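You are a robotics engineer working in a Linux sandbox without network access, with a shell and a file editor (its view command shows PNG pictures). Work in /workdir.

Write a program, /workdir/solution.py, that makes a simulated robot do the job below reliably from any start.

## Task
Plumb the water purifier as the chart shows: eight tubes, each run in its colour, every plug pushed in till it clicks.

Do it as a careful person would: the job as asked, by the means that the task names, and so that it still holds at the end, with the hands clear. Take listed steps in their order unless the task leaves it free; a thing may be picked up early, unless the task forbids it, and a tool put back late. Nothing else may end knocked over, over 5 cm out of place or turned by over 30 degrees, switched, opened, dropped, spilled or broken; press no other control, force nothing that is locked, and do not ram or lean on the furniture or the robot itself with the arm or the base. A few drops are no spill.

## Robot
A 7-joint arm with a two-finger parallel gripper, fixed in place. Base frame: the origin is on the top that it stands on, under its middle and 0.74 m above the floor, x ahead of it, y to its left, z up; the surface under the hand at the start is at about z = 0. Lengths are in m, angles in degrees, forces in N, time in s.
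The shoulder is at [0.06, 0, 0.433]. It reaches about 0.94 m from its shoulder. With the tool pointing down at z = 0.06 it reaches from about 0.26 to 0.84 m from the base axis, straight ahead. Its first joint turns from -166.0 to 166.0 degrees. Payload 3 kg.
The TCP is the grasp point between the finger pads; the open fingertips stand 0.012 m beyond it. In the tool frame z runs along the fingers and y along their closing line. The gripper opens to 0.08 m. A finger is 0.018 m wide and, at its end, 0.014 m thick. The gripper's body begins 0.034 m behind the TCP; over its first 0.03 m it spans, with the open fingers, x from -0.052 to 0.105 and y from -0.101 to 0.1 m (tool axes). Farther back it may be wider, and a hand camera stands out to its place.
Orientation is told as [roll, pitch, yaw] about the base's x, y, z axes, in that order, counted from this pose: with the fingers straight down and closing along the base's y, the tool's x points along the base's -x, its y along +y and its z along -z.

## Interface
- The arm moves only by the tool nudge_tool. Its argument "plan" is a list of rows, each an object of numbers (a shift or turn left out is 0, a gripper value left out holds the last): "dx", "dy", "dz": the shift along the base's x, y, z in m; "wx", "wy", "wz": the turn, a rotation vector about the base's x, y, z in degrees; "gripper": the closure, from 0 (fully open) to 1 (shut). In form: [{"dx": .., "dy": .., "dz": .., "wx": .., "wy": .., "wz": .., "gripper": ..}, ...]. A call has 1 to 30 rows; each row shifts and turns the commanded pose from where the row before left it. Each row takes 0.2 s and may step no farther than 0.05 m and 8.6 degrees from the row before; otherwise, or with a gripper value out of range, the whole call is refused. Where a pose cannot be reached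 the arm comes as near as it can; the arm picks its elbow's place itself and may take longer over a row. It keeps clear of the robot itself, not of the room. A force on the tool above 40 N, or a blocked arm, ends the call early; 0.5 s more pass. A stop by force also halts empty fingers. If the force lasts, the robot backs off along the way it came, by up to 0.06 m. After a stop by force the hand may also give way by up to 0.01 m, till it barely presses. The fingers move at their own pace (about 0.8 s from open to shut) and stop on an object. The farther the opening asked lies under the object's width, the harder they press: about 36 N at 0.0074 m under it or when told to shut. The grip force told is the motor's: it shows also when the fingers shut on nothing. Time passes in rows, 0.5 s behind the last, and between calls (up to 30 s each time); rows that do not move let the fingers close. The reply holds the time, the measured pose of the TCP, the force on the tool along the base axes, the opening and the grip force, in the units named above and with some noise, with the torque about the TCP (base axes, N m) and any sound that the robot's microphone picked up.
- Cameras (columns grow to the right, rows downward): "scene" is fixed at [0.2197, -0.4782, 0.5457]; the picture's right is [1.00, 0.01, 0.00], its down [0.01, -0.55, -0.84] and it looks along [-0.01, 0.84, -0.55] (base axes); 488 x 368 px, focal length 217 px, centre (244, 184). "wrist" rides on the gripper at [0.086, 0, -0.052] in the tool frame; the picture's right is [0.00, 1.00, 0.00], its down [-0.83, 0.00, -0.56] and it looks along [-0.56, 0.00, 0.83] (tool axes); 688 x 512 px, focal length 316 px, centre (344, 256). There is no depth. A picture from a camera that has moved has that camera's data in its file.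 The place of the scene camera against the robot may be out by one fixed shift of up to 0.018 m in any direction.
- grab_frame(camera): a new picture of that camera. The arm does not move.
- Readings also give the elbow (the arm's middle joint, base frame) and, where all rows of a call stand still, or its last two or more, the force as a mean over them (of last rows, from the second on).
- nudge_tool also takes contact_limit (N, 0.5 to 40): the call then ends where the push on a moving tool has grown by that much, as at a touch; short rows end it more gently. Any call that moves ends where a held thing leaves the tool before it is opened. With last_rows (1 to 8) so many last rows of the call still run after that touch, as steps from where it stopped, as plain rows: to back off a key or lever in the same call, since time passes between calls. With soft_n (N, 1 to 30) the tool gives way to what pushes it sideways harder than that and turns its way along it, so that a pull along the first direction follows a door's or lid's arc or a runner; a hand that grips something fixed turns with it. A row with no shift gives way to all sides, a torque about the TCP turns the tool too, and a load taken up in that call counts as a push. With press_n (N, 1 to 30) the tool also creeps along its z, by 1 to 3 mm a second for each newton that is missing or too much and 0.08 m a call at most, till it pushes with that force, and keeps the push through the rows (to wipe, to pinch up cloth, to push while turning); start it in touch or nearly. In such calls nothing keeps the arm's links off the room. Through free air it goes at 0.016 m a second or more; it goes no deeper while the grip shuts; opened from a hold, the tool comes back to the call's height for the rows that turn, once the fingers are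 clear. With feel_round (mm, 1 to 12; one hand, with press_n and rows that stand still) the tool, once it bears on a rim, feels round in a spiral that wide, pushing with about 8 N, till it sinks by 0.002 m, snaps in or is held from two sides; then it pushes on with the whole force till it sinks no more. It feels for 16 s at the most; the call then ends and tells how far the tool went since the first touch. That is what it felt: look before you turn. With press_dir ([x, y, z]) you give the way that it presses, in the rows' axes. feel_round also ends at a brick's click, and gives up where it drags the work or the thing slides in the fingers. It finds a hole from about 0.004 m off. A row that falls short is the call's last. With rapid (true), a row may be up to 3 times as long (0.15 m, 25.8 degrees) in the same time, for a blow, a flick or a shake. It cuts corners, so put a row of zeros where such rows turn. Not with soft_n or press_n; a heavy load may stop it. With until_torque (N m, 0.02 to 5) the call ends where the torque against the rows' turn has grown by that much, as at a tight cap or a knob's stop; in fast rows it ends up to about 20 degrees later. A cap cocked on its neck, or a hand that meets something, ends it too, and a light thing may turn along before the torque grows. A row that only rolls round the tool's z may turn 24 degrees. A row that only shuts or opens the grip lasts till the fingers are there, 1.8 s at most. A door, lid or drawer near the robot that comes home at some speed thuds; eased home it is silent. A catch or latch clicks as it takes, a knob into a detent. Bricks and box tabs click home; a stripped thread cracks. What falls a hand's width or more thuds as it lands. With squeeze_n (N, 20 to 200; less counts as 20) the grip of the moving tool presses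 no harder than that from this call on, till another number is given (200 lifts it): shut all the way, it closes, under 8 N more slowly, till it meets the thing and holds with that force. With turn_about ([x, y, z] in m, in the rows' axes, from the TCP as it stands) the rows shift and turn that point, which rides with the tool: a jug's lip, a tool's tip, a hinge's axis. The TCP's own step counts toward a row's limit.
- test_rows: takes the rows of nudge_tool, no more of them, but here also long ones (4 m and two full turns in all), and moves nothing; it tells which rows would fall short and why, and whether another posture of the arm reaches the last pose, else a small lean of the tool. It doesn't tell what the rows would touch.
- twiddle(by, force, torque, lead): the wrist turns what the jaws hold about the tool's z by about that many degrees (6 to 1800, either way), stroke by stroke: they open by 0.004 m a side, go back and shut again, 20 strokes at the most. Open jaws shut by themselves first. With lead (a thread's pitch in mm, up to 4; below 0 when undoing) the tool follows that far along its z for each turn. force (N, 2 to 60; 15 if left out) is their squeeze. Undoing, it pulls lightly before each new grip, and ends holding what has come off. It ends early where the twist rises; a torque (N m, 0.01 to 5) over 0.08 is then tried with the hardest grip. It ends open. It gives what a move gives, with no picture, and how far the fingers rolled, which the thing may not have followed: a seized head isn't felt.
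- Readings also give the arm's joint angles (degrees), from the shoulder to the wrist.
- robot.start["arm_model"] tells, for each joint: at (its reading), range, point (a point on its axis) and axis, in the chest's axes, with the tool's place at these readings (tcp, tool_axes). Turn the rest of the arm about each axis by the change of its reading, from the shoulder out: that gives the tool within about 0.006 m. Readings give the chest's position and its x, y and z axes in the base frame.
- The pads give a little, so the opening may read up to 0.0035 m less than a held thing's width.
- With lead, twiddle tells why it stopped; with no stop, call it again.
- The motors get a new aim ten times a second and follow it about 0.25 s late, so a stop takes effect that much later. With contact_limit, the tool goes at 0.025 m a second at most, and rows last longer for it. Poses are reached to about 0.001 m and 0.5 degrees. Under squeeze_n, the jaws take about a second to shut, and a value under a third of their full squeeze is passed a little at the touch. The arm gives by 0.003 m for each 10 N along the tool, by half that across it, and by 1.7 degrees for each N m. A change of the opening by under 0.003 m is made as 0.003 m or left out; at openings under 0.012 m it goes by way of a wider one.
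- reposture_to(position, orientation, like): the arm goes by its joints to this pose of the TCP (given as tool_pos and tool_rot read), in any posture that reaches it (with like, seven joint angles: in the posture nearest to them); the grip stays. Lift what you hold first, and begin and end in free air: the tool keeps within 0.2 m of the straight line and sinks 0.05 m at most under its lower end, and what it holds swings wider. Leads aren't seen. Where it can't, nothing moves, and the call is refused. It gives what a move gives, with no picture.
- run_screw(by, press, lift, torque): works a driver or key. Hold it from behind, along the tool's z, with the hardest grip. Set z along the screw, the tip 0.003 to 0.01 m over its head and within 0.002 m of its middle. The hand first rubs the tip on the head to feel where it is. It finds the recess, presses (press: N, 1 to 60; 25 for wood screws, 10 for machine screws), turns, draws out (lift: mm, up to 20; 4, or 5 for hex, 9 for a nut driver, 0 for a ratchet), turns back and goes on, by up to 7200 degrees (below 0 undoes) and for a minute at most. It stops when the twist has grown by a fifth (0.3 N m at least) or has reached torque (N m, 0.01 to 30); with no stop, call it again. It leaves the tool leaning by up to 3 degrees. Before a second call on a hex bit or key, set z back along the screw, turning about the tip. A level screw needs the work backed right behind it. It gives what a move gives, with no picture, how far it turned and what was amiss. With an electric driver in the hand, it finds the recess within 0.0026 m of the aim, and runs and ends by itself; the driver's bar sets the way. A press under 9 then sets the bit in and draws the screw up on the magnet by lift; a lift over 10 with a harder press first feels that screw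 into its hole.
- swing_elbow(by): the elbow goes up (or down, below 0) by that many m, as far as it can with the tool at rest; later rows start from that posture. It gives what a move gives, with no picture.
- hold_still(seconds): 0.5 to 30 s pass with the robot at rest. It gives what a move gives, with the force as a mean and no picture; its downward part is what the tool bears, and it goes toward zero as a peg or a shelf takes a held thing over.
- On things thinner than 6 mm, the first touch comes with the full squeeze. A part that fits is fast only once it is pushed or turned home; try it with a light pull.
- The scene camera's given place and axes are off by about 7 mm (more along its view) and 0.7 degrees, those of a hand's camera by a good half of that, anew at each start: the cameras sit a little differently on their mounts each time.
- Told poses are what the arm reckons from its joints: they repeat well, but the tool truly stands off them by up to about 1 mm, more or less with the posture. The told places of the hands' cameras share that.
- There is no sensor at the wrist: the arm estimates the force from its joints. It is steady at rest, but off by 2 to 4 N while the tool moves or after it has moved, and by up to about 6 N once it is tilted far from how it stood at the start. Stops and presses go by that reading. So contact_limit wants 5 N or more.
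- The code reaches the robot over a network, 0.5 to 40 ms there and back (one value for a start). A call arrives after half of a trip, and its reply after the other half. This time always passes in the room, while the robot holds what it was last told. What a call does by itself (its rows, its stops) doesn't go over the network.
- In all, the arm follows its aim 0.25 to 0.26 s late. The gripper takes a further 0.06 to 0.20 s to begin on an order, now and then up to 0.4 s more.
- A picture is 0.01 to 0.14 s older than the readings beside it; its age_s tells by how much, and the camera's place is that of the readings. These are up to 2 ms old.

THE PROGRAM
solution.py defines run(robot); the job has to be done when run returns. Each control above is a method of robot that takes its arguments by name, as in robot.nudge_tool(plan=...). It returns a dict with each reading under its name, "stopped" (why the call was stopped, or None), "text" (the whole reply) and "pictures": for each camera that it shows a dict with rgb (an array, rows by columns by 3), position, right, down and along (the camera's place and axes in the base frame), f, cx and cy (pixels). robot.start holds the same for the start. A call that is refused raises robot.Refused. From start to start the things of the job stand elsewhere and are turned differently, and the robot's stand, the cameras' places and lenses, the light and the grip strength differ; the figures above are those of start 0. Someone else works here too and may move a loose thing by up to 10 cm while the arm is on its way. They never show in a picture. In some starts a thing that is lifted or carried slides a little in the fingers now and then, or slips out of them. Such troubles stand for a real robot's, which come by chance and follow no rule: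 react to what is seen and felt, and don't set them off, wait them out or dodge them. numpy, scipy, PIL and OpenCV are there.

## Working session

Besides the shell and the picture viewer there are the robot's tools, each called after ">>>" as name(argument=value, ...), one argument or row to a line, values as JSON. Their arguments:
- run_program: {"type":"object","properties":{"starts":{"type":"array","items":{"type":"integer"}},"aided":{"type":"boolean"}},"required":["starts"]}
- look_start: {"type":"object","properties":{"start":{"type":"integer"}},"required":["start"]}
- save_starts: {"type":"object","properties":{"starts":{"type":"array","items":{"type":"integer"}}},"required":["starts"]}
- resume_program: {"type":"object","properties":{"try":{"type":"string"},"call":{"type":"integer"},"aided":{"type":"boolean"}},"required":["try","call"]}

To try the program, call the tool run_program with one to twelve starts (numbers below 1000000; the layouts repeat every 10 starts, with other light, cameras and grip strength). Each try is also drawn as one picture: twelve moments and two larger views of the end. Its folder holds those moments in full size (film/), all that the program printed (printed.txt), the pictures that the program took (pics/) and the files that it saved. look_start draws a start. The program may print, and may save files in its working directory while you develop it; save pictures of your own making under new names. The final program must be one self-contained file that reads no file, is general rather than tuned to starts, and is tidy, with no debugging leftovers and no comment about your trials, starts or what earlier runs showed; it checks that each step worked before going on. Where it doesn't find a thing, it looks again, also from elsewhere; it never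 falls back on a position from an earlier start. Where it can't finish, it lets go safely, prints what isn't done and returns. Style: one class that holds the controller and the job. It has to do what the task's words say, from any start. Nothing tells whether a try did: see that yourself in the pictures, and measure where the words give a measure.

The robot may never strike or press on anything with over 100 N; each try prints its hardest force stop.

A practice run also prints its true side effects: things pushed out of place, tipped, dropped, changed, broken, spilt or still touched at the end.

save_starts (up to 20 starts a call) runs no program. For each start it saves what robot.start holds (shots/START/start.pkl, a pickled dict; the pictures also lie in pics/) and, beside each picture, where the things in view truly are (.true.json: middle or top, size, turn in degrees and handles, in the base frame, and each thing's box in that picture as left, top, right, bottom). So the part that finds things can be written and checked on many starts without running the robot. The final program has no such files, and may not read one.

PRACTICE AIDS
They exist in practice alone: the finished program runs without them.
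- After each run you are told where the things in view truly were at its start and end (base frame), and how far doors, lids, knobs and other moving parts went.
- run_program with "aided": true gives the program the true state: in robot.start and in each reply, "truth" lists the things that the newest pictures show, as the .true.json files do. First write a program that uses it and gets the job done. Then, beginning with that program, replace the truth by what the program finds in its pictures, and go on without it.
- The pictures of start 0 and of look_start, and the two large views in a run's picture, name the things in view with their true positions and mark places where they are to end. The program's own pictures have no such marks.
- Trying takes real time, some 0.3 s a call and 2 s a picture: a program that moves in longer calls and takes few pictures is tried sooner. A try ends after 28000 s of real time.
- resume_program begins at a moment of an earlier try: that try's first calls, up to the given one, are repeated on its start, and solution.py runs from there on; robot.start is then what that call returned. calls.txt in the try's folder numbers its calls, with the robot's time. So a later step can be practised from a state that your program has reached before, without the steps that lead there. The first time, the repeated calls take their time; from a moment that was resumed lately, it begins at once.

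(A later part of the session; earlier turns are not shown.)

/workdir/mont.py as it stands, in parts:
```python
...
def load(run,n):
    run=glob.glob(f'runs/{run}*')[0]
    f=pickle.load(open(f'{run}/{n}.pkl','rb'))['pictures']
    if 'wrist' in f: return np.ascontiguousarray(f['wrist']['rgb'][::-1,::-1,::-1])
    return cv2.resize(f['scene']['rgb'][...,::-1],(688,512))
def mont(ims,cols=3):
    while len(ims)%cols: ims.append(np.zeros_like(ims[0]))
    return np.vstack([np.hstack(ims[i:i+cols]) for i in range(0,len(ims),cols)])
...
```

View /workdir/v/a.png

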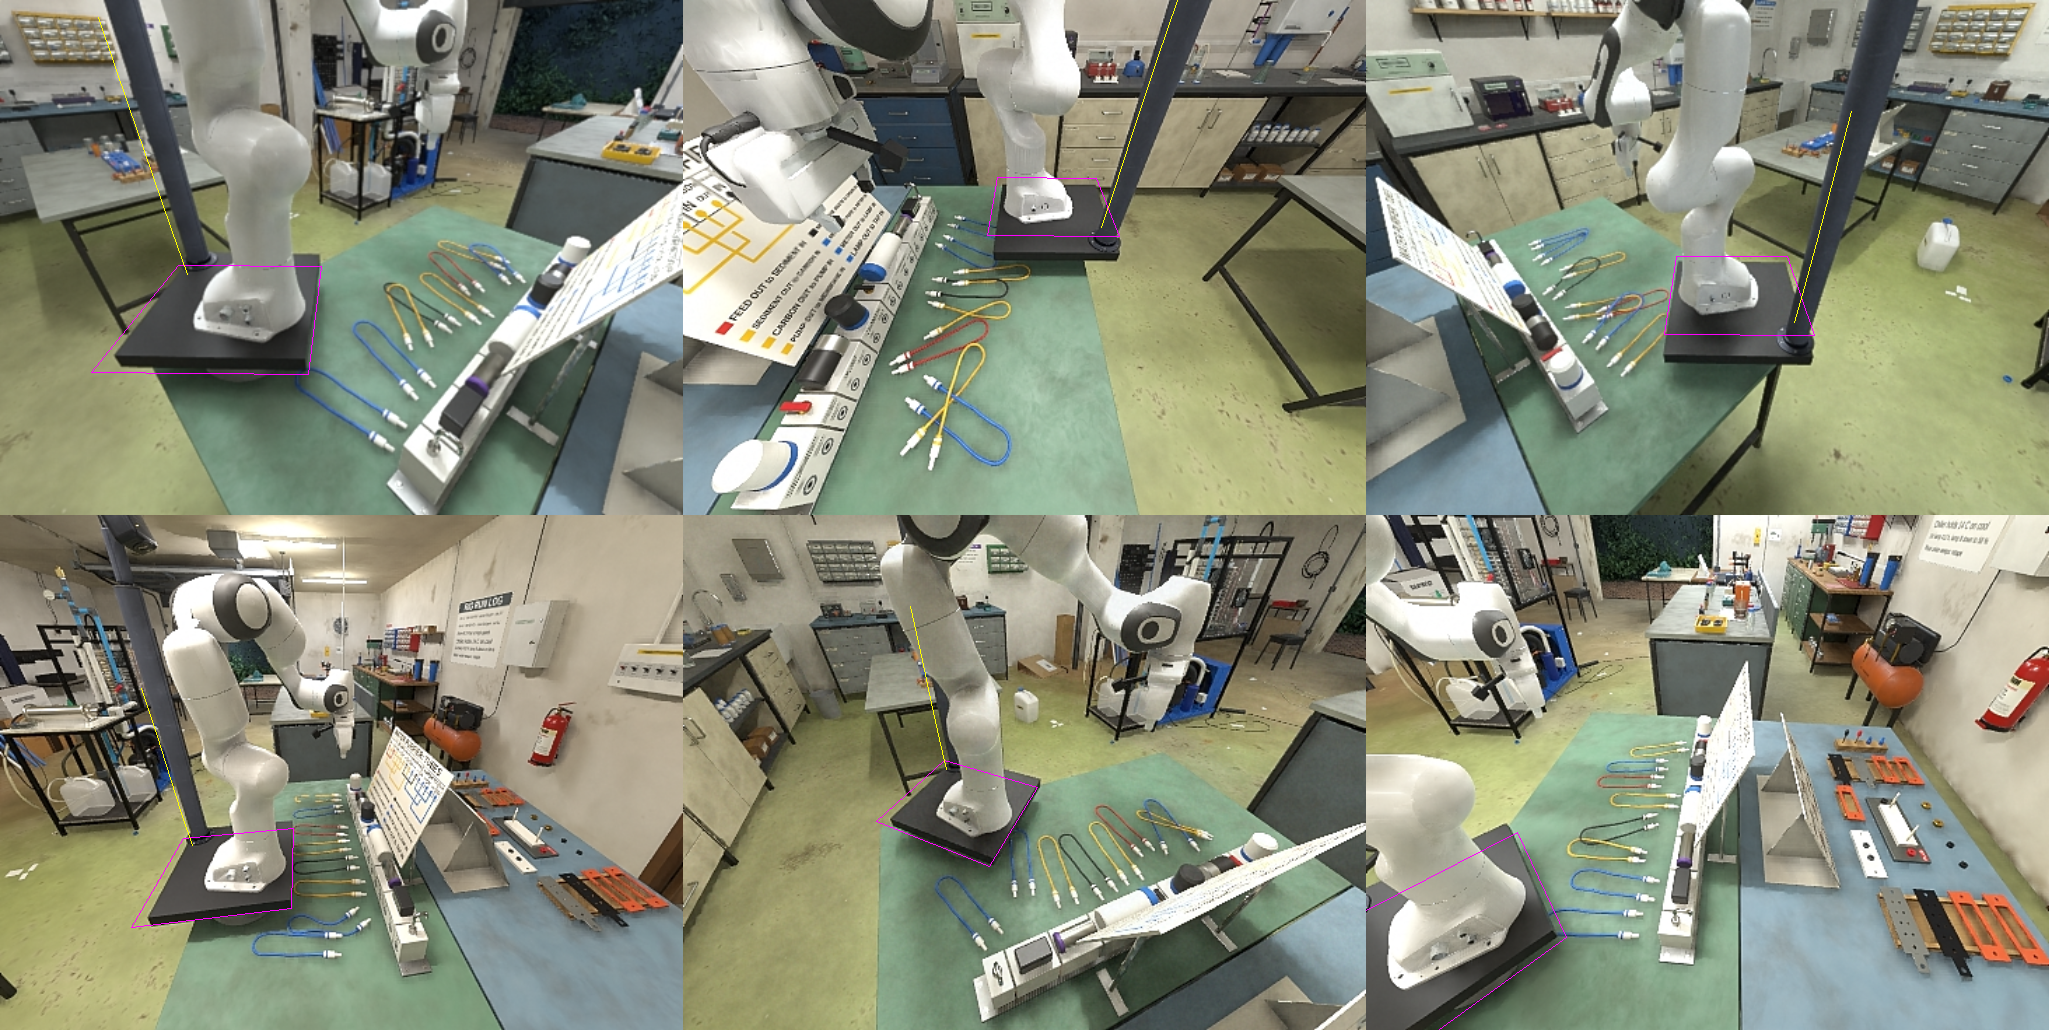

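```bash
cd /workdir && ls -la . runs shots/0 && cat lib0.py kin2.py ports.py
```

```text
.:
total 72
drwxr-xr-x  7 agent agent 4096 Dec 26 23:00 .
drwxr-xr-x 22 root  root  4096 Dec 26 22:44 ..
-rw-r--r--  1 agent agent 1983 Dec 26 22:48 kin.py
-rw-r--r--  1 agent agent 1519 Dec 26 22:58 kin2.py
-rw-r--r--  1 agent agent 2022 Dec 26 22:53 lib0.py
-rw-r--r--  1 agent agent 4133 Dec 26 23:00 lib1.py
-rw-r--r--  1 agent agent  617 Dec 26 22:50 mont.py
drwxr-xr-x  2 agent agent 4096 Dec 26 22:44 pics
-rw-r--r--  1 agent agent 1329 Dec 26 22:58 plotk.py
-rw-r--r--  1 agent agent 3604 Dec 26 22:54 ports.py
drwxr-xr-x 14 agent agent 4096 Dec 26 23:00 runs
drwxr-xr-x 12 agent agent 4096 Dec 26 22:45 shots
-rw-r--r--  1 agent agent 5257 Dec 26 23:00 solution.py
drwxr-xr-x  3 agent agent 4096 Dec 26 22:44 start0
-rw-r--r--  1 agent agent 1701 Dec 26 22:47 tri.py
drwxr-xr-x  2 agent agent 4096 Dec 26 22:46 v

runs:
total 56
drwxr-xr-x 14 agent agent 4096 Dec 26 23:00 .
drwxr-xr-x  7 agent agent 4096 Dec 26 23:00 ..
drwxr-xr-x  3 agent agent 4096 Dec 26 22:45 002_start1
drwxr-xr-x  4 agent agent 4096 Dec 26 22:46 003_start9
drwxr-xr-x  4 agent agent 4096 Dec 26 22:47 004_start7
drwxr-xr-x  4 agent agent 4096 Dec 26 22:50 005_start9
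drwxr-xr-x  4 agent agent 4096 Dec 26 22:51 006_start9
drwxr-xr-x  4 agent agent 4096 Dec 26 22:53 007_start9
drwxr-xr-x  4 agent agent 4096 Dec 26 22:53 008_start9
drwxr-xr-x  4 agent agent 4096 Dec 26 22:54 009_start9
drwxr-xr-x  4 agent agent 4096 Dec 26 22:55 010_start9
drwxr-xr-x  4 agent agent 4096 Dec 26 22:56 011_start9
drwxr-xr-x  4 agent agent 4096 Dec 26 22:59 012_start9
drwxr-xr-x  4 agent agent 4096 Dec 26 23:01 013_start9

shots/0:
total 1576
drwxr-xr-x  3 agent agent    4096 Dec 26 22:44 .
drwxr-xr-x 12 agent agent    4096 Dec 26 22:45 ..
drwxr-xr-x  2 agent agent    4096 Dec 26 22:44 pics
-rw-r--r--  1 agent agent 1598195 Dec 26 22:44 start.pkl
import numpy as np, os, pickle, time
from scipy.spatial.transform import Rotation as Rot
R0=np.diag([-1.,1.,-1.])
def rpy2R(rpy): return Rot.from_euler('xyz',rpy,degrees=True).as_matrix()@R0
def pose(yaw,tilt): return Rot.from_euler('z',yaw,degrees=True).as_matrix()@Rot.from_euler('y',-tilt,degrees=True).as_matrix()@R0
class B:
    def __init__(s,robot):
        s.r=robot; s.last=robot.start; s.n=0
    @property
    def p(s): return np.array(s.last['tool_pos'],float)
    @property
    def R(s): return rpy2R(s.last['tool_rot'])
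    def go(s,p,R=None,grip=None,step=0.04,**kw):
        R=s.R if R is None else R
        d=np.array(p)-s.p; w=np.degrees(Rot.from_matrix(R@s.R.T).as_rotvec())
        n=int(max(1,np.ceil(np.linalg.norm(d)/step),np.ceil(np.linalg.norm(w)/8)))
        row=dict(dx=d[0]/n,dy=d[1]/n,dz=d[2]/n,wx=w[0]/n,wy=w[1]/n,wz=w[2]/n)
        row={k:float(v) for k,v in row.items()}
        if grip is not None: row['gripper']=grip
        s.last=s.r.nudge_tool(plan=[row]*n,**kw)
        return s.last
    def snap(s,name,cam='wrist'):
        f=s.r.grab_frame(camera=cam)
        pickle.dump(f,open(f'{name}.pkl','wb'))
        return f
def brief(r,tag=''):
    t=[l for l in r['text'].split('\n') if not l.startswith(('chest','elbow','joints allow'))]
    print(tag,' | '.join(t), 'RT %.1f'%(time.time()-T0))
    return r
T0=time.time()
class C(B):
    def N(s,rows,tag='',**k):
        s.last=s.r.nudge_tool(plan=rows,**k); return s.show(tag)
    def show(s,tag=''):
        r=s.last
        extra=[l for l in r['text'].split('\n') if not l.startswith(('chest','elbow','joint','t:','tool_','force','wrist_t','grip_w','finger_f','mean f'))]
        print(tag,r['t'],np.round(np.array(r['tool_pos'])*1000,1),r['tool_rot'],r['force'],r['grip_width'],extra); return r
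    def fine(s,p,n=4):
        for i in range(n):
            d=np.array(p)-s.p
            if np.abs(d).max()<0.0004: break
            d*=0.7 if np.abs(d).max()<0.002 else 1
            s.N([dict(dx=d[0],dy=d[1],dz=d[2])],'  fine')
import numpy as np, pickle
from scipy.spatial.transform import Rotation as Rot
from lib0 import pose
class Kin:
    def __init__(s,st):
        m=st['arm_model']; c=np.array(st['chest position']); A=np.array(st['chest axes']).T
        s.at=np.array(m['at']); s.rng=np.array(m['range'])
        s.pt=np.array(m['point'])@A.T+c; s.ax=np.array(m['axis'])@A.T
        s.ax/=np.linalg.norm(s.ax,axis=1)[:,None]
        s.tcp=A@np.array(m['tcp'])+c; s.Rt=A@np.array(m['tool_axes']).T
        s.K=np.array([np.cross(np.eye(3),a) for a in s.ax])
    def fk(s,q):
        q=np.atleast_2d(q); n=len(q); a=np.radians(q-s.at)
        R=np.tile(np.eye(3),(n,1,1)); t=np.zeros((n,3)); P=np.zeros((n,7,3));X=P.copy()
        for i in range(7):
            P[:,i]=R@s.pt[i]+t; X[:,i]=R@s.ax[i]
            Q=np.eye(3)+np.sin(a[:,i])[:,None,None]*s.K[i]+(1-np.cos(a[:,i]))[:,None,None]*(s.K[i]@s.K[i])
            R=R@Q; t=P[:,i]-R@s.pt[i]
        return R@s.tcp+t,R@s.Rt,P,X
    def ik(s,p,R,q,it=80):
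        q=np.array(q,float)
        for _ in range(it):
            t,Q,P,X=s.fk(q)
            e=np.c_[p-t,0.3*Rot.from_matrix(R@Q.transpose(0,2,1)).as_rotvec()]
            J=np.concatenate([np.cross(X,t[:,None]-P),0.3*X],2)
            dq=np.degrees(J@np.linalg.solve(J.transpose(0,2,1)@J+1e-4*np.eye(6),e[...,None]))[...,0]
            dq*=np.minimum(1,20/np.abs(dq).max(1,keepdims=True))
            q=np.clip(q+dq,s.rng[:,0],s.rng[:,1])
        return q,np.linalg.norm(e,axis=1)
if __name__=='__main__':
    import matplotlib
import numpy as np, cv2, pickle, glob
from scipy.spatial.transform import Rotation as Rot
from scipy.optimize import least_squares
from scipy.ndimage import map_coordinates
UP=np.array([0,0,1.])
CAM_T=np.array([0.086,0,-0.052])
def unit(v): return v/np.linalg.norm(v)
class View:
    def __init__(s,pic):
        s.rgb=pic['rgb']; s.f=pic['f']; s.c=np.array([pic['cx'],pic['cy']])-0.5
        s.p0=np.array(pic['position'],float)
        s.R0=Rot.from_matrix(np.c_[pic['right'],pic['down'],pic['along']]).as_matrix()
        s.gray=cv2.cvtColor(s.rgb,cv2.COLOR_RGB2GRAY).astype(np.float32)
        s.cal(np.zeros(6))
    def cal(s,x):
        s.R=s.R0@Rot.from_rotvec(x[:3]).as_matrix(); s.p=s.p0+s.R0@x[3:6]; return s
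    def proj(s,P):
        q=(np.asarray(P)-s.p)@s.R
        return q[...,:2]/np.maximum(q[...,2:],1e-3)*s.f+s.c
    def rays(s,uv):
        uv=np.asarray(uv,float); return np.concatenate([(uv-s.c)/s.f,np.ones(uv.shape[:-1]+(1,))],-1)@s.R.T
    def on_z(s,uv,z):
        d=s.rays(uv); return s.p+d*((z-s.p[2])/np.minimum(d[...,2:],-1e-3))
    def sample(s,img,uv):
        return map_coordinates(img,[uv[...,1],uv[...,0]],order=1,cval=np.nan)
def ring_edge(v,P,side,R=0.0116,reach=0.002):
    a=np.arange(40)*2*np.pi/40
    e=np.cos(a)[:,None]*side+np.sin(a)[:,None]*UP
    r=R+np.linspace(-reach,reach,33)
    for it in range(3):
        g=v.sample(v.gray,v.proj(P+r[None,:,None]*e[:,None]))
        d=np.gradient(cv2.GaussianBlur(np.log(g+10),(0,0),sigmaX=2,sigmaY=1e-3),axis=1)
        ok=np.isfinite(d).all(1); d=np.nan_to_num(d)
        k=d.argmax(1); ok&=(k>0)&(k<32)
        k=np.clip(k,1,31); i=np.arange(40)
        y0,y1,y2=d[i,k-1],d[i,k],d[i,k+1]
        rr=r[k]+(r[1]-r[0])*0.5*(y0-y2)/np.minimum(y0-2*y1+y2,-1e-9)
        if ok.sum()<20: return None
        A=np.c_[np.cos(a),np.sin(a),np.ones(40)]; w=ok*1.
        for _ in range(6):
            x=np.linalg.lstsq(A*w[:,None],rr*w,rcond=None)[0]
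            res=rr-A@x; w=ok/(1+(res/0.0003)**2)
        P=P+x[0]*side+x[1]*UP
    n=(ok&(np.abs(res)<0.0004)).sum()
    return P,x[2],n
def port_xyz(m,i):
    side=np.array([np.sin(m[3]),-np.cos(m[3]),0])
    return m[:3]+np.multiply.outer((np.asarray(i)-7.5)*(m[4] if len(m)>4 else 0.048),side),side
if __name__=='__main__':
    np.set_printoptions(precision=4,suppress=True,linewidth=200)
    fs=sorted(glob.glob('runs/009*/[km]*.pkl'))+sorted(glob.glob('runs/003*/[bc]?.pkl'))+sorted(glob.glob('runs/005*/p?.pkl'))+['runs/003_start9/a0.pkl','runs/006_start9/p1.pkl']
    V=[View(pickle.load(open(f,'rb'))['pictures']['wrist']) for f in fs]
    m=np.array([0.402,0.474-7.5*0.048,0.0377,0,0.048]); x=np.zeros(6)
    for rnd in range(3):
        obs=[]
        for j,v in enumerate(V):
            v.cal(x)
            for i in range(16):
                P,side=port_xyz(m,i)
                uv=v.proj(P)
                if not(10<uv[0]<678 and 10<uv[1]<502): continue
                o=ring_edge(v,P,side)
                if o and o[2]>=32: obs.append((j,i,v.proj(o[0]),o[1],o[2]))
        def res(z):
            for v in V: v.cal(z[:6])
            return np.concatenate([V[j].proj(port_xyz(z[6:],i)[0])-uv for j,i,uv,_,_ in obs])
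        s=least_squares(res,np.r_[x,m],loss='soft_l1',f_scale=0.5,x_scale=0.001)
        x,m=s.x[:6],s.x[6:]
        print(len(obs),np.degrees(x[:3]),x[3:]*1000,m,np.sqrt((s.fun**2).mean()),np.median([o[3] for o in obs]))
    r=s.fun.reshape(-1,2)
    for j,f in enumerate(fs):
        k=[n for n,o in enumerate(obs) if o[0]==j]
        print(f,[obs[n][1] for n in k],np.round(r[k].T,1).tolist())
    print(port_xyz(m,2)[0])
    v=V[-1]; 
```

```bash
cd /workdir && cat lib1.py | tail -80; cat mont.py; cat solution.py | tail -80
```

```text
from scipy.spatial.transform import Rotation as Rot
R0=np.diag([-1.,1.,-1.])
def rpy2R(rpy): return Rot.from_euler('xyz',rpy,degrees=True).as_matrix()@R0
def pose(yaw,tilt): return Rot.from_euler('z',yaw,degrees=True).as_matrix()@Rot.from_euler('y',-tilt,degrees=True).as_matrix()@R0
class B:
    def __init__(s,robot):
        s.r=robot; s.last=robot.start; s.n=0
    @property
    def p(s): return np.array(s.last['tool_pos'],float)
    @property
    def R(s): return rpy2R(s.last['tool_rot'])
    def go(s,p,R=None,grip=None,step=0.04,**kw):
        R=s.R if R is None else R
        d=np.array(p)-s.p; w=np.degrees(Rot.from_matrix(R@s.R.T).as_rotvec())
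        n=int(max(1,np.ceil(np.linalg.norm(d)/step),np.ceil(np.linalg.norm(w)/8)))
        row=dict(dx=d[0]/n,dy=d[1]/n,dz=d[2]/n,wx=w[0]/n,wy=w[1]/n,wz=w[2]/n)
        row={k:float(v) for k,v in row.items()}
        if grip is not None: row['gripper']=grip
        s.last=s.r.nudge_tool(plan=[row]*n,**kw)
        return s.last
    def snap(s,name,cam='wrist'):
        f=s.r.grab_frame(camera=cam)
        pickle.dump(f,open(f'{name}.pkl','wb'))
        return f
def brief(r,tag=''):
    t=[l for l in r['text'].split('\n') if not l.startswith(('chest','elbow','joints allow'))]
    print(tag,' | '.join(t), 'RT %.1f'%(time.time()-T0))
    return r
T0=time.time()
class C(B):
    def N(s,rows,tag='',**k):
        s.last=s.r.nudge_tool(plan=rows,**k); return s.show(tag)
    def show(s,tag=''):
        r=s.last
        extra=[l for l in r['text'].split('\n') if not l.startswith(('chest','elbow','joint','t:','tool_','force','wrist_t','grip_w','finger_f','mean f'))]
        print(tag,r['t'],np.round(np.array(r['tool_pos'])*1000,1),r['tool_rot'],r['force'],r['grip_width'],extra); return r
    def fine(s,p,n=4):
        for i in range(n):
            d=np.array(p)-s.p
            if np.abs(d).max()<0.0004: break
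            d*=0.7 if np.abs(d).max()<0.002 else 1
            s.N([dict(dx=d[0],dy=d[1],dz=d[2])],'  fine')
class Kin:
    def __init__(s,st):
        m=st['arm_model']; c=np.array(st['chest position']); A=np.array(st['chest axes']).T
        s.at=np.array(m['at']); s.rng=np.array(m['range'])
        s.pt=np.array(m['point'])@A.T+c; s.ax=np.array(m['axis'])@A.T
        s.ax/=np.linalg.norm(s.ax,axis=1)[:,None]
        s.tcp=A@np.array(m['tcp'])+c; s.Rt=A@np.array(m['tool_axes']).T
        s.K=np.array([np.cross(np.eye(3),a) for a in s.ax])
    def fk(s,q):
        q=np.atleast_2d(q); n=len(q); a=np.radians(q-s.at)
        R=np.tile(np.eye(3),(n,1,1)); t=np.zeros((n,3)); P=np.zeros((n,7,3));X=P.copy()
        for i in range(7):
            P[:,i]=R@s.pt[i]+t; X[:,i]=R@s.ax[i]
            Q=np.eye(3)+np.sin(a[:,i])[:,None,None]*s.K[i]+(1-np.cos(a[:,i]))[:,None,None]*(s.K[i]@s.K[i])
            R=R@Q; t=P[:,i]-R@s.pt[i]
        return R@s.tcp+t,R@s.Rt,P,X
    def ik(s,p,R,q,it=80):
        q=np.array(q,float)
        for _ in range(it):
            t,Q,P,X=s.fk(q)
            e=np.c_[p-t,0.3*Rot.from_matrix(R@Q.transpose(0,2,1)).as_rotvec()]
            J=np.concatenate([np.cross(X,t[:,None]-P),0.3*X],2)
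            dq=np.degrees(J@np.linalg.solve(J.transpose(0,2,1)@J+1e-4*np.eye(6),e[...,None]))[...,0]
            dq*=np.minimum(1,20/np.abs(dq).max(1,keepdims=True))
            q=np.clip(q+dq,s.rng[:,0],s.rng[:,1])
        return q,np.linalg.norm(e,axis=1)
def R2rpy(R): return Rot.from_matrix(R@R0).as_euler('xyz',degrees=True)
def run(robot):
    b=C(robot); k=Kin(robot.start); rng=np.random.default_rng(0)
    def post(p,R,want=65):
        q0=rng.uniform(k.rng[:,0],k.rng[:,1],(300,7)); q0[:,1]=np.abs(q0[:,1])*0.7
        q,e=k.ik(np.array(p),R,q0,50); q=q[(e<1e-3)&(q[:,1]>0)]
        t,Q,P,X=k.fk(q)
        sh=np.array([0.06,0,0.433]); w=P[:,4]-sh; w/=np.linalg.norm(w,axis=1)[:,None]
        side=np.cross([0,0,1],w); side/=np.linalg.norm(side,axis=1)[:,None]; up=np.cross(w,side)
        el=P[:,3]-sh; sw=np.degrees(np.arctan2((el*side).sum(1),(el*up).sum(1)))
        mar=np.minimum(q-k.rng[:,0],k.rng[:,1]-q).min(1)
        return q[np.argmin(np.abs(sw-want)+5*np.maximum(0,12-mar))]
import sys,pickle,cv2,numpy as np,glob
def load(run,n):
    run=glob.glob(f'runs/{run}*')[0]
    f=pickle.load(open(f'{run}/{n}.pkl','rb'))['pictures']
    if 'wrist' in f: return np.ascontiguousarray(f['wrist']['rgb'][::-1,::-1,::-1])
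    return cv2.resize(f['scene']['rgb'][...,::-1],(688,512))
def mont(ims,cols=3):
    while len(ims)%cols: ims.append(np.zeros_like(ims[0]))
    return np.vstack([np.hstack(ims[i:i+cols]) for i in range(0,len(ims),cols)])
if __name__=='__main__':
    ims=[load(sys.argv[1],n) for n in sys.argv[2:]]
    cv2.imwrite('v/a.png',mont(ims,3 if len(ims)>4 else 2 if len(ims)>1 else 1))
        f=s.r.grab_frame(camera=cam)
        pickle.dump(f,open(f'{name}.pkl','wb'))
        return f
def brief(r,tag=''):
    t=[l for l in r['text'].split('\n') if not l.startswith(('chest','elbow','joints allow'))]
    print(tag,' | '.join(t), 'RT %.1f'%(time.time()-T0))
    return r
T0=time.time()
class C(B):
    def N(s,rows,tag='',**k):
        s.last=s.r.nudge_tool(plan=rows,**k); return s.show(tag)
    def show(s,tag=''):
        r=s.last
        extra=[l for l in r['text'].split('\n') if not l.startswith(('chest','elbow','joint','t:','tool_','force','wrist_t','grip_w','finger_f','mean f'))]
        print(tag,r['t'],np.round(np.array(r['tool_pos'])*1000,1),r['tool_rot'],r['force'],r['grip_width'],extra); return r
    def fine(s,p,n=4):
        for i in range(n):
            d=np.array(p)-s.p
            if np.abs(d).max()<0.0004: break
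            d*=0.7 if np.abs(d).max()<0.002 else 1
            s.N([dict(dx=d[0],dy=d[1],dz=d[2])],'  fine')
class Kin:
    def __init__(s,st):
        m=st['arm_model']; c=np.array(st['chest position']); A=np.array(st['chest axes']).T
        s.at=np.array(m['at']); s.rng=np.array(m['range'])
        s.pt=np.array(m['point'])@A.T+c; s.ax=np.array(m['axis'])@A.T
        s.ax/=np.linalg.norm(s.ax,axis=1)[:,None]
        s.tcp=A@np.array(m['tcp'])+c; s.Rt=A@np.array(m['tool_axes']).T
        s.K=np.array([np.cross(np.eye(3),a) for a in s.ax])
    def fk(s,q):
        q=np.atleast_2d(q); n=len(q); a=np.radians(q-s.at)
        R=np.tile(np.eye(3),(n,1,1)); t=np.zeros((n,3)); P=np.zeros((n,7,3));X=P.copy()
        for i in range(7):
            P[:,i]=R@s.pt[i]+t; X[:,i]=R@s.ax[i]
            Q=np.eye(3)+np.sin(a[:,i])[:,None,None]*s.K[i]+(1-np.cos(a[:,i]))[:,None,None]*(s.K[i]@s.K[i])
            R=R@Q; t=P[:,i]-R@s.pt[i]
        return R@s.tcp+t,R@s.Rt,P,X
    def ik(s,p,R,q,it=80):
        q=np.array(q,float)
        for _ in range(it):
            t,Q,P,X=s.fk(q)
            e=np.c_[p-t,0.3*Rot.from_matrix(R@Q.transpose(0,2,1)).as_rotvec()]
            J=np.concatenate([np.cross(X,t[:,None]-P),0.3*X],2)
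            dq=np.degrees(J@np.linalg.solve(J.transpose(0,2,1)@J+1e-4*np.eye(6),e[...,None]))[...,0]
            dq*=np.minimum(1,20/np.abs(dq).max(1,keepdims=True))
            q=np.clip(q+dq,s.rng[:,0],s.rng[:,1])
        return q,np.linalg.norm(e,axis=1)
def R2rpy(R): return Rot.from_matrix(R@R0).as_euler('xyz',degrees=True)
def run(robot):
    b=C(robot); k=Kin(robot.start); rng=np.random.default_rng(0)
    def post(p,R,want=65):
        q0=rng.uniform(k.rng[:,0],k.rng[:,1],(300,7)); q0[:,1]=np.abs(q0[:,1])*0.7
        q,e=k.ik(np.array(p),R,q0,50); q=q[(e<1e-3)&(q[:,1]>0)]
        t,Q,P,X=k.fk(q)
        sh=np.array([0.06,0,0.433]); w=P[:,4]-sh; w/=np.linalg.norm(w,axis=1)[:,None]
        side=np.cross([0,0,1],w); side/=np.linalg.norm(side,axis=1)[:,None]; up=np.cross(w,side)
        el=P[:,3]-sh; sw=np.degrees(np.arctan2((el*side).sum(1),(el*up).sum(1)))
        mar=np.minimum(q-k.rng[:,0],k.rng[:,1]-q).min(1)
        return q[np.argmin(np.abs(sw-want)+5*np.maximum(0,12-mar))]

    def rep(p,R,tag='',want=65):
        q=post(p,R,want)
        try:
            b.last=robot.reposture_to(position=[float(v) for v in p],orientation=[float(v) for v in R2rpy(R)],like=[float(v) for v in q]); print(tag,want,np.round(q),b.last['joint angles'],b.last['t'])
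        except robot.Refused as e: print('refused',tag,want,p,np.round(q),e)
    b.N([{'gripper':0.83}])
    for want in (20,40,55,65,75): rep([0.33,0.3,0.25],pose(0,0),'a',want)
    for want in (75,65,55,40): rep([0.33,0.25,0.15],pose(0,22),'b',want)
    for want in (75,65,55,45): rep([0.35,0.23,0.06],pose(0,28),'c',want)
    for i in (1,2,4,5,6,7,8,9,10):
        y=0.4695-0.048*i
        rep([0.35,y,0.06],pose(0,18),f'port {i}',55)
        out=[]
        for tilt,roll in ((18,0),(18,6),(18,12),(14,12),(22,6)):
            R=Rot.from_euler('x',roll,degrees=True).as_matrix()@pose(0,tilt)
            b.go([0.36,y-0.008*np.sin(np.radians(roll)),0.048],R)
            b.last=robot.nudge_tool(plan=[{'dx':0.002}]*14,contact_limit=5)
            out.append((tilt,roll,round(b.p[0]*1000,1)))
            b.go([0.36,y,0.048],R)
        print(i,out)
```

View /workdir/start0/pics/000_wrist.png

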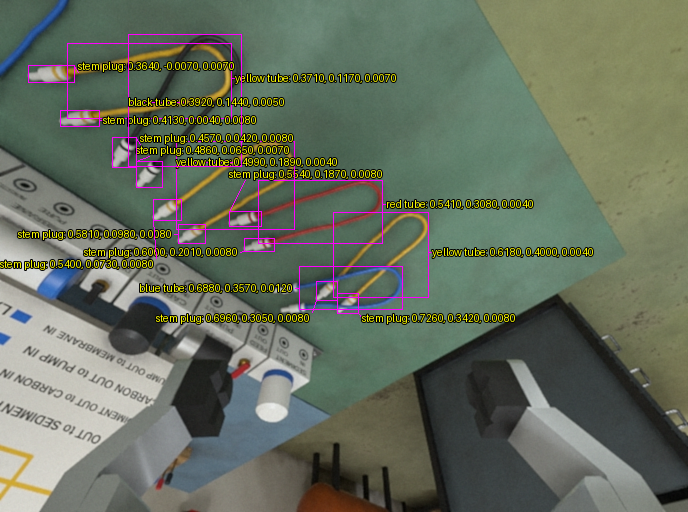

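```bash
cd /workdir && ls shots/0/pics runs/011* runs/004* v; python3 -c "
import json
d=json.load(open([f for f in __import__('glob').glob('shots/0/pics/*wrist*.true.json')][0]))
print(json.dumps(d)[:2500])
"; python3 - <<E
import pickle,cv2,numpy as np
ims=[]
for i in range(10):
    s=pickle.load(open(f'/workdir/shots/{i}/start.pkl','rb'))
    print(i,s['tool_pos'],s['tool_rot'],s['joint angles'],s['pictures']['wrist']['f'],s['pictures']['scene']['position'])
    ims.append(s['pictures']['scene']['rgb'][...,::-1])
ims+= [ims[0]*0]*2
cv2.imwrite('/workdir/v/a.png',np.vstack([np.hstack(ims[i:i+4]) for i in (0,4,8)]))
E
```

```text
runs/004_start7:
calls.txt
film
film.png
pics
printed.txt
s0.pkl
s1.pkl
s2.pkl
s3.pkl
s4.pkl
s5.pkl
solution.py
t0.pkl
w0.pkl
w1.pkl
w2.pkl
w3.pkl
w4.pkl
w5.pkl

runs/011_start9:
calls.txt
film
film.png
p0.pkl
p1.pkl
p2.pkl
p3.pkl
p4.pkl
pics
printed.txt
s0.pkl
s1.pkl
s2.pkl
solution.py

shots/0/pics:
000_scene.json
000_scene.png
000_scene.true.json
000_wrist.json
000_wrist.png
000_wrist.true.json

v:
a.png
b.png
s0.png
w0.png
w1.png
{"time_s": 0.0, "things": [{"name": "red tube", "centre": [0.541, 0.308, 0.004], "corners": [[0.539, 0.386, 0.003], [0.498, 0.374, 0.003], [0.547, 0.209, 0.008], [0.593, 0.224, 0.008]], "top_z": 0.008, "box": [258, 180, 382, 243]}, {"name": "stem plug", "centre": [0.6, 0.201, 0.008], "size": [0.015, 0.015, 0.044], "yaw": -163.0, "tilt": 90, "foot_top_z": [0.0, 0.015], "box": [244, 238, 274, 251]}, {"name": "stem plug", "centre": [0.554, 0.187, 0.008], "size": [0.015, 0.015, 0.044], "yaw": -163.0, "tilt": 90, "foot_top_z": [0.0, 0.015], "box": [229, 211, 261, 226]}, {"name": "yellow tube", "centre": [0.618, 0.4, 0.004], "corners": [[0.708, 0.358, 0.008], [0.566, 0.465, 0.003], [0.547, 0.438, 0.003], [0.677, 0.32, 0.007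]], "top_z": 0.008, "box": [333, 212, 428, 297]}, {"name": "stem plug", "centre": [0.726, 0.342, 0.008], "size": [0.015, 0.015, 0.044], "yaw": -129.0, "tilt": 90, "foot_top_z": [0.0, 0.015], "box": [337, 293, 358, 313]}, {"name": "stem plug", "centre": [0.696, 0.305, 0.008], "size": [0.015, 0.015, 0.044], "yaw": -129.0, "tilt": 90, "foot_top_z": [0.0, 0.015], "box": [316, 281, 337, 300]}, {"name": "yellow tube", "centre": [0.499, 0.189, 0.004], "corners": [[0.478, 0.265, 0.003], [0.444, 0.249, 0.003], [0.528, 0.094, 0.008], [0.569, 0.119, 0.008]], "top_z": 0.008, "box": [176, 141, 294, 229]}, {"name": "stem plug", "centre": [0.581, 0.098, 0.008], "size": [0.015, 0.015, 0.044], "yaw": -149.0, "tilt": 90, "foot_top_z": [0.0, 0.015], "box": [178, 224, 205, 243]}, {"name": "stem plug", "centre": [0.54, 0.073, 0.008], "size": [0.015, 0.015, 0.044], "yaw": -149.0, "tilt": 90, "foot_top_z": [0.0, 0.015], "box": [153, 199, 181, 220]}, {"name": "yellow tube", "centre": [0.371, 0.117, 0.007], "corners": [[0.379, 0.197, 0.009], [0.342, 0.192, 0.004], [0.362, 0.017, 0.007], [0.409, 0.027, 0.009]], "top_z": 0.01, "box": [67, 43, 231, 118]}, {"name": "stem plug", "centre": [0.413, 0.004, 0.008], "size": [0.015, 0.015, 0.044], "yaw": -171.0, "tilt": 86, "foot_top_z": [-0.002, 0.018], "box": [60, 110, 99, 126]}, {"name": "stem plug", "centre": [0.364, -0.007, 0.007], "size": [0.015, 0.015, 0.044], "yaw": -173.0, "tilt": 90, "foot_top_z": [-0.001, 0.016], "box": [28, 65, 74, 82]}, {"name": "black tube", "centre": [0.392, 0.144, 0.005], "corners": [[0.36, 0.216, 0.004], [0.328, 0.194, 0.009], [0.44, 0.06, 0.007], [0.471, 0.084, 0.007]], "top_z": 0.009, "box": [128, 34, 241, 166]}, {"name": "stem plug", "centre": [0.486, 0.065, 0.007], "size": [0.015, 0.015, 0.0
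0 [0.4209, 0.3413, 0.3778] [0.0, 0.0, 0.0] [40.8, -5.0, 2.6, 132.8, 0.3, 52.1, 43.2] 316.3 [ 0.2197 -0.4782  0.5457]
1 [0.3126, 0.3575, 0.3611] [0.0, 0.1, -0.2] [53.7, -13.4, 1.0, 144.6, 0.4, 48.8, 54.6] 316.3 [0.0502 0.6326 0.5405]
2 [0.522, 0.0845, 0.4068] [0.0, 0.0, 0.0] [7.5, -11.7, 2.7, 135.5, 0.7, 56.2, 9.8] 316.3 [ 0.234  -0.4897  0.7006]
3 [0.4297, 0.2249, 0.3897] [-0.1, -0.1, 0.2] [29.2, -16.9, 2.1, 143.5, 0.6, 53.4, 30.7] 316.3 [ 0.3919 -0.4813  0.7037]
4 [0.3219, 0.363, 0.3516] [0.0, 0.0, 0.0] [52.4, -10.8, 1.8, 143.6, 0.5, 47.3, 53.9] 316.3 [ 0.0654 -0.6327  0.7078]
5 [0.3063, -0.349, 0.3254] [0.0, 0.0, 0.0] [-54.6, -11.4, -0.2, 148.8, -0.1, 42.6, -54.7] 316.3 [0.0502 0.6293 0.7041]
6 [0.4259, -0.116, 0.3535] [0.0, 0.1, 0.2] [-13.1, -22.5, -4.7, 154.4, -2.5, 48.1, -15.9] 316.3 [ 0.0627 -0.4913  0.6989]
7 [0.3316, 0.3547, 0.3218] [0.0, 0.0, 0.0] [50.9, -7.8, 1.6, 145.5, 0.3, 42.3, 52.3] 316.3 [ 0.2327 -0.4854  0.7025]
8 [0.3503, 0.3711, 0.3991] [0.0, 0.0, 0.1] [49.3, -10.9, 2.5, 135.9, 0.6, 55.0, 51.4] 316.3 [ 0.2298 -0.4811  0.7049]
9 [0.3469, 0.311, 0.3381] [-0.1, 0.0, 0.1] [45.6, -13.5, 1.8, 148.7, 0.5, 44.9, 46.8] 316.3 [ 0.2232 -0.6268  0.7083]
```

View /workdir/v/a.png

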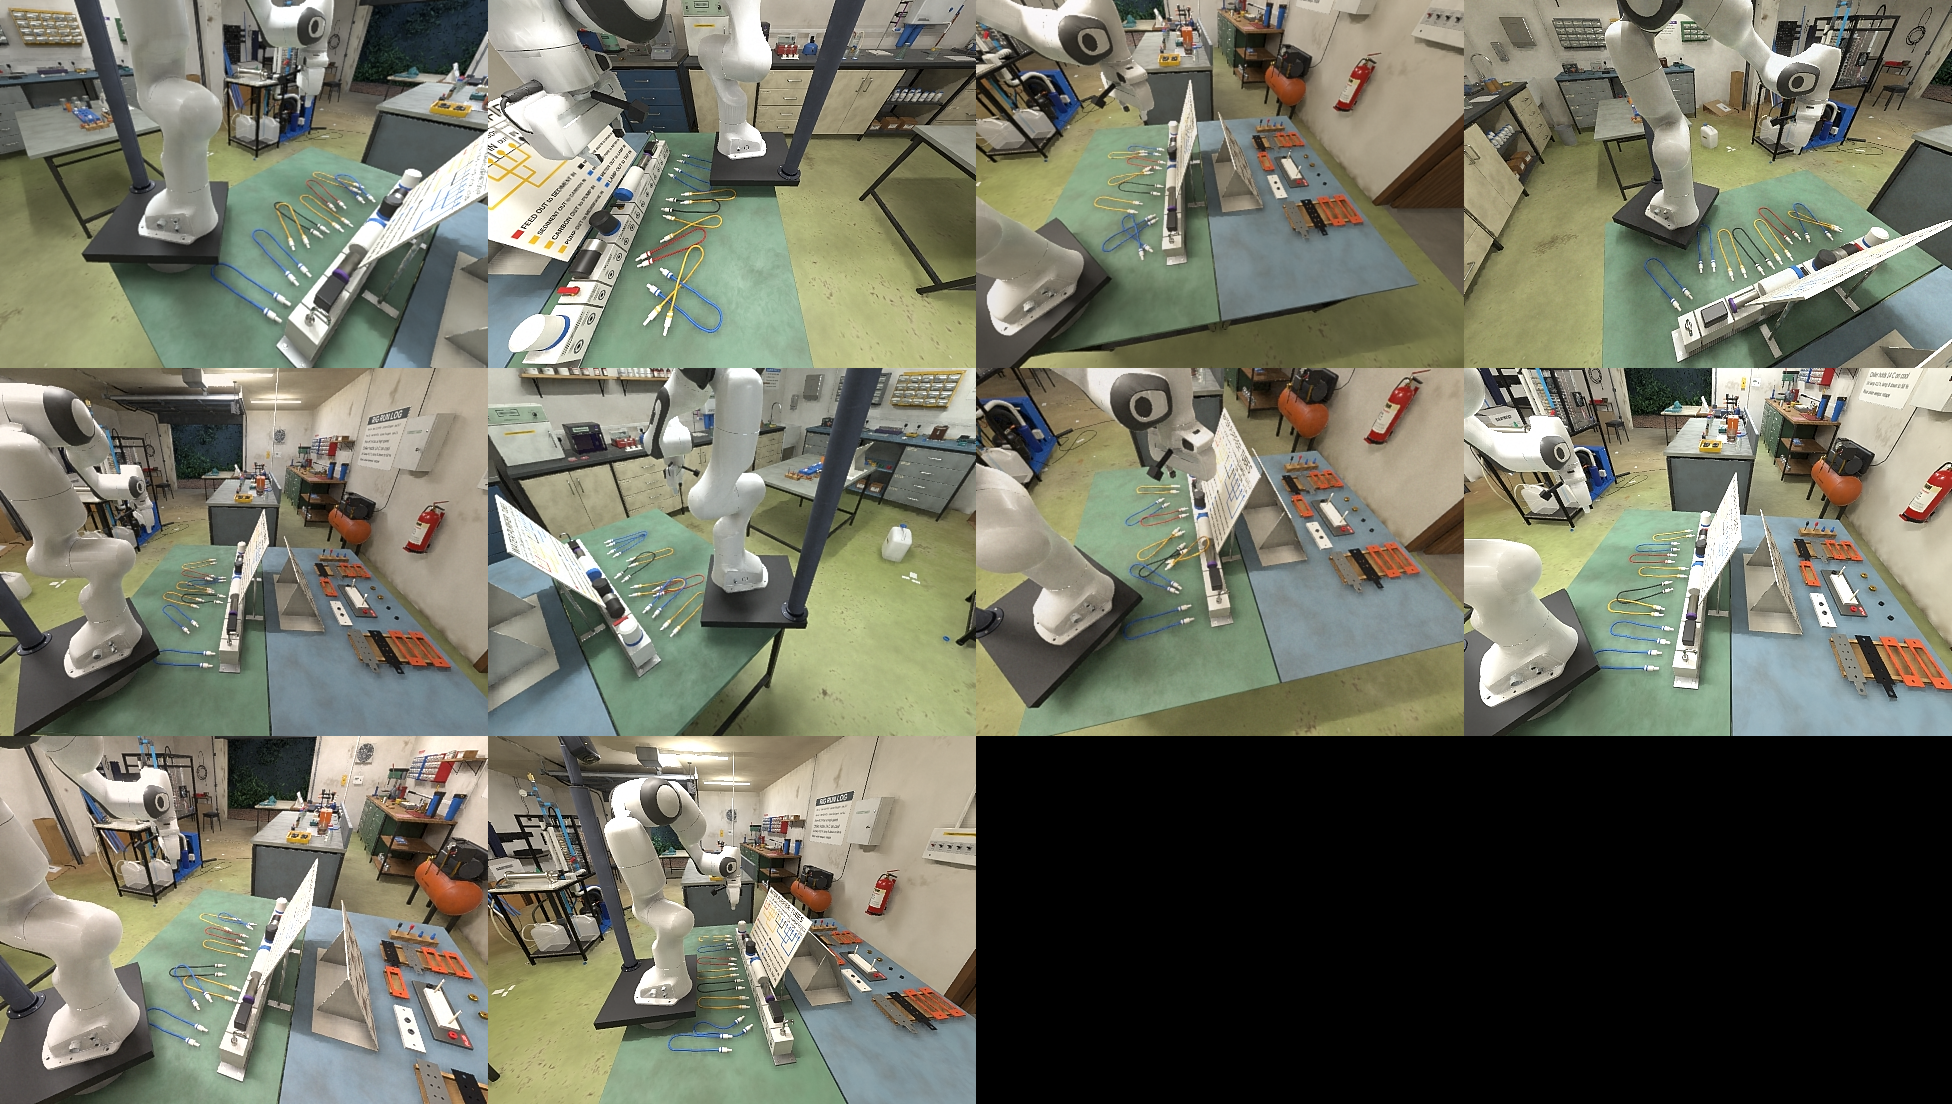

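```bash
cd /workdir && python3 - <<E
from mont import *
ims=[load('005','p1'),load('005','p3'),load('006','p1'),load('011','p1'),load('011','p3'),load('011','p4')]
cv2.imwrite('v/a.png',mont(ims,3))
E
ls runs/006* runs/008* runs/010* | tr '\n' ' '
```

```text
runs/006_start9: calls.txt film film.png p0.pkl p1.pkl pics printed.txt q3.pkl q7.pkl s1.pkl solution.py  runs/008_start9: calls.txt film film.png p0.pkl p1.pkl pics printed.txt s1.pkl solution.py  runs/010_start9: calls.txt film film.png p0.pkl p1.pkl pics printed.txt s1.pkl solution.py 
```

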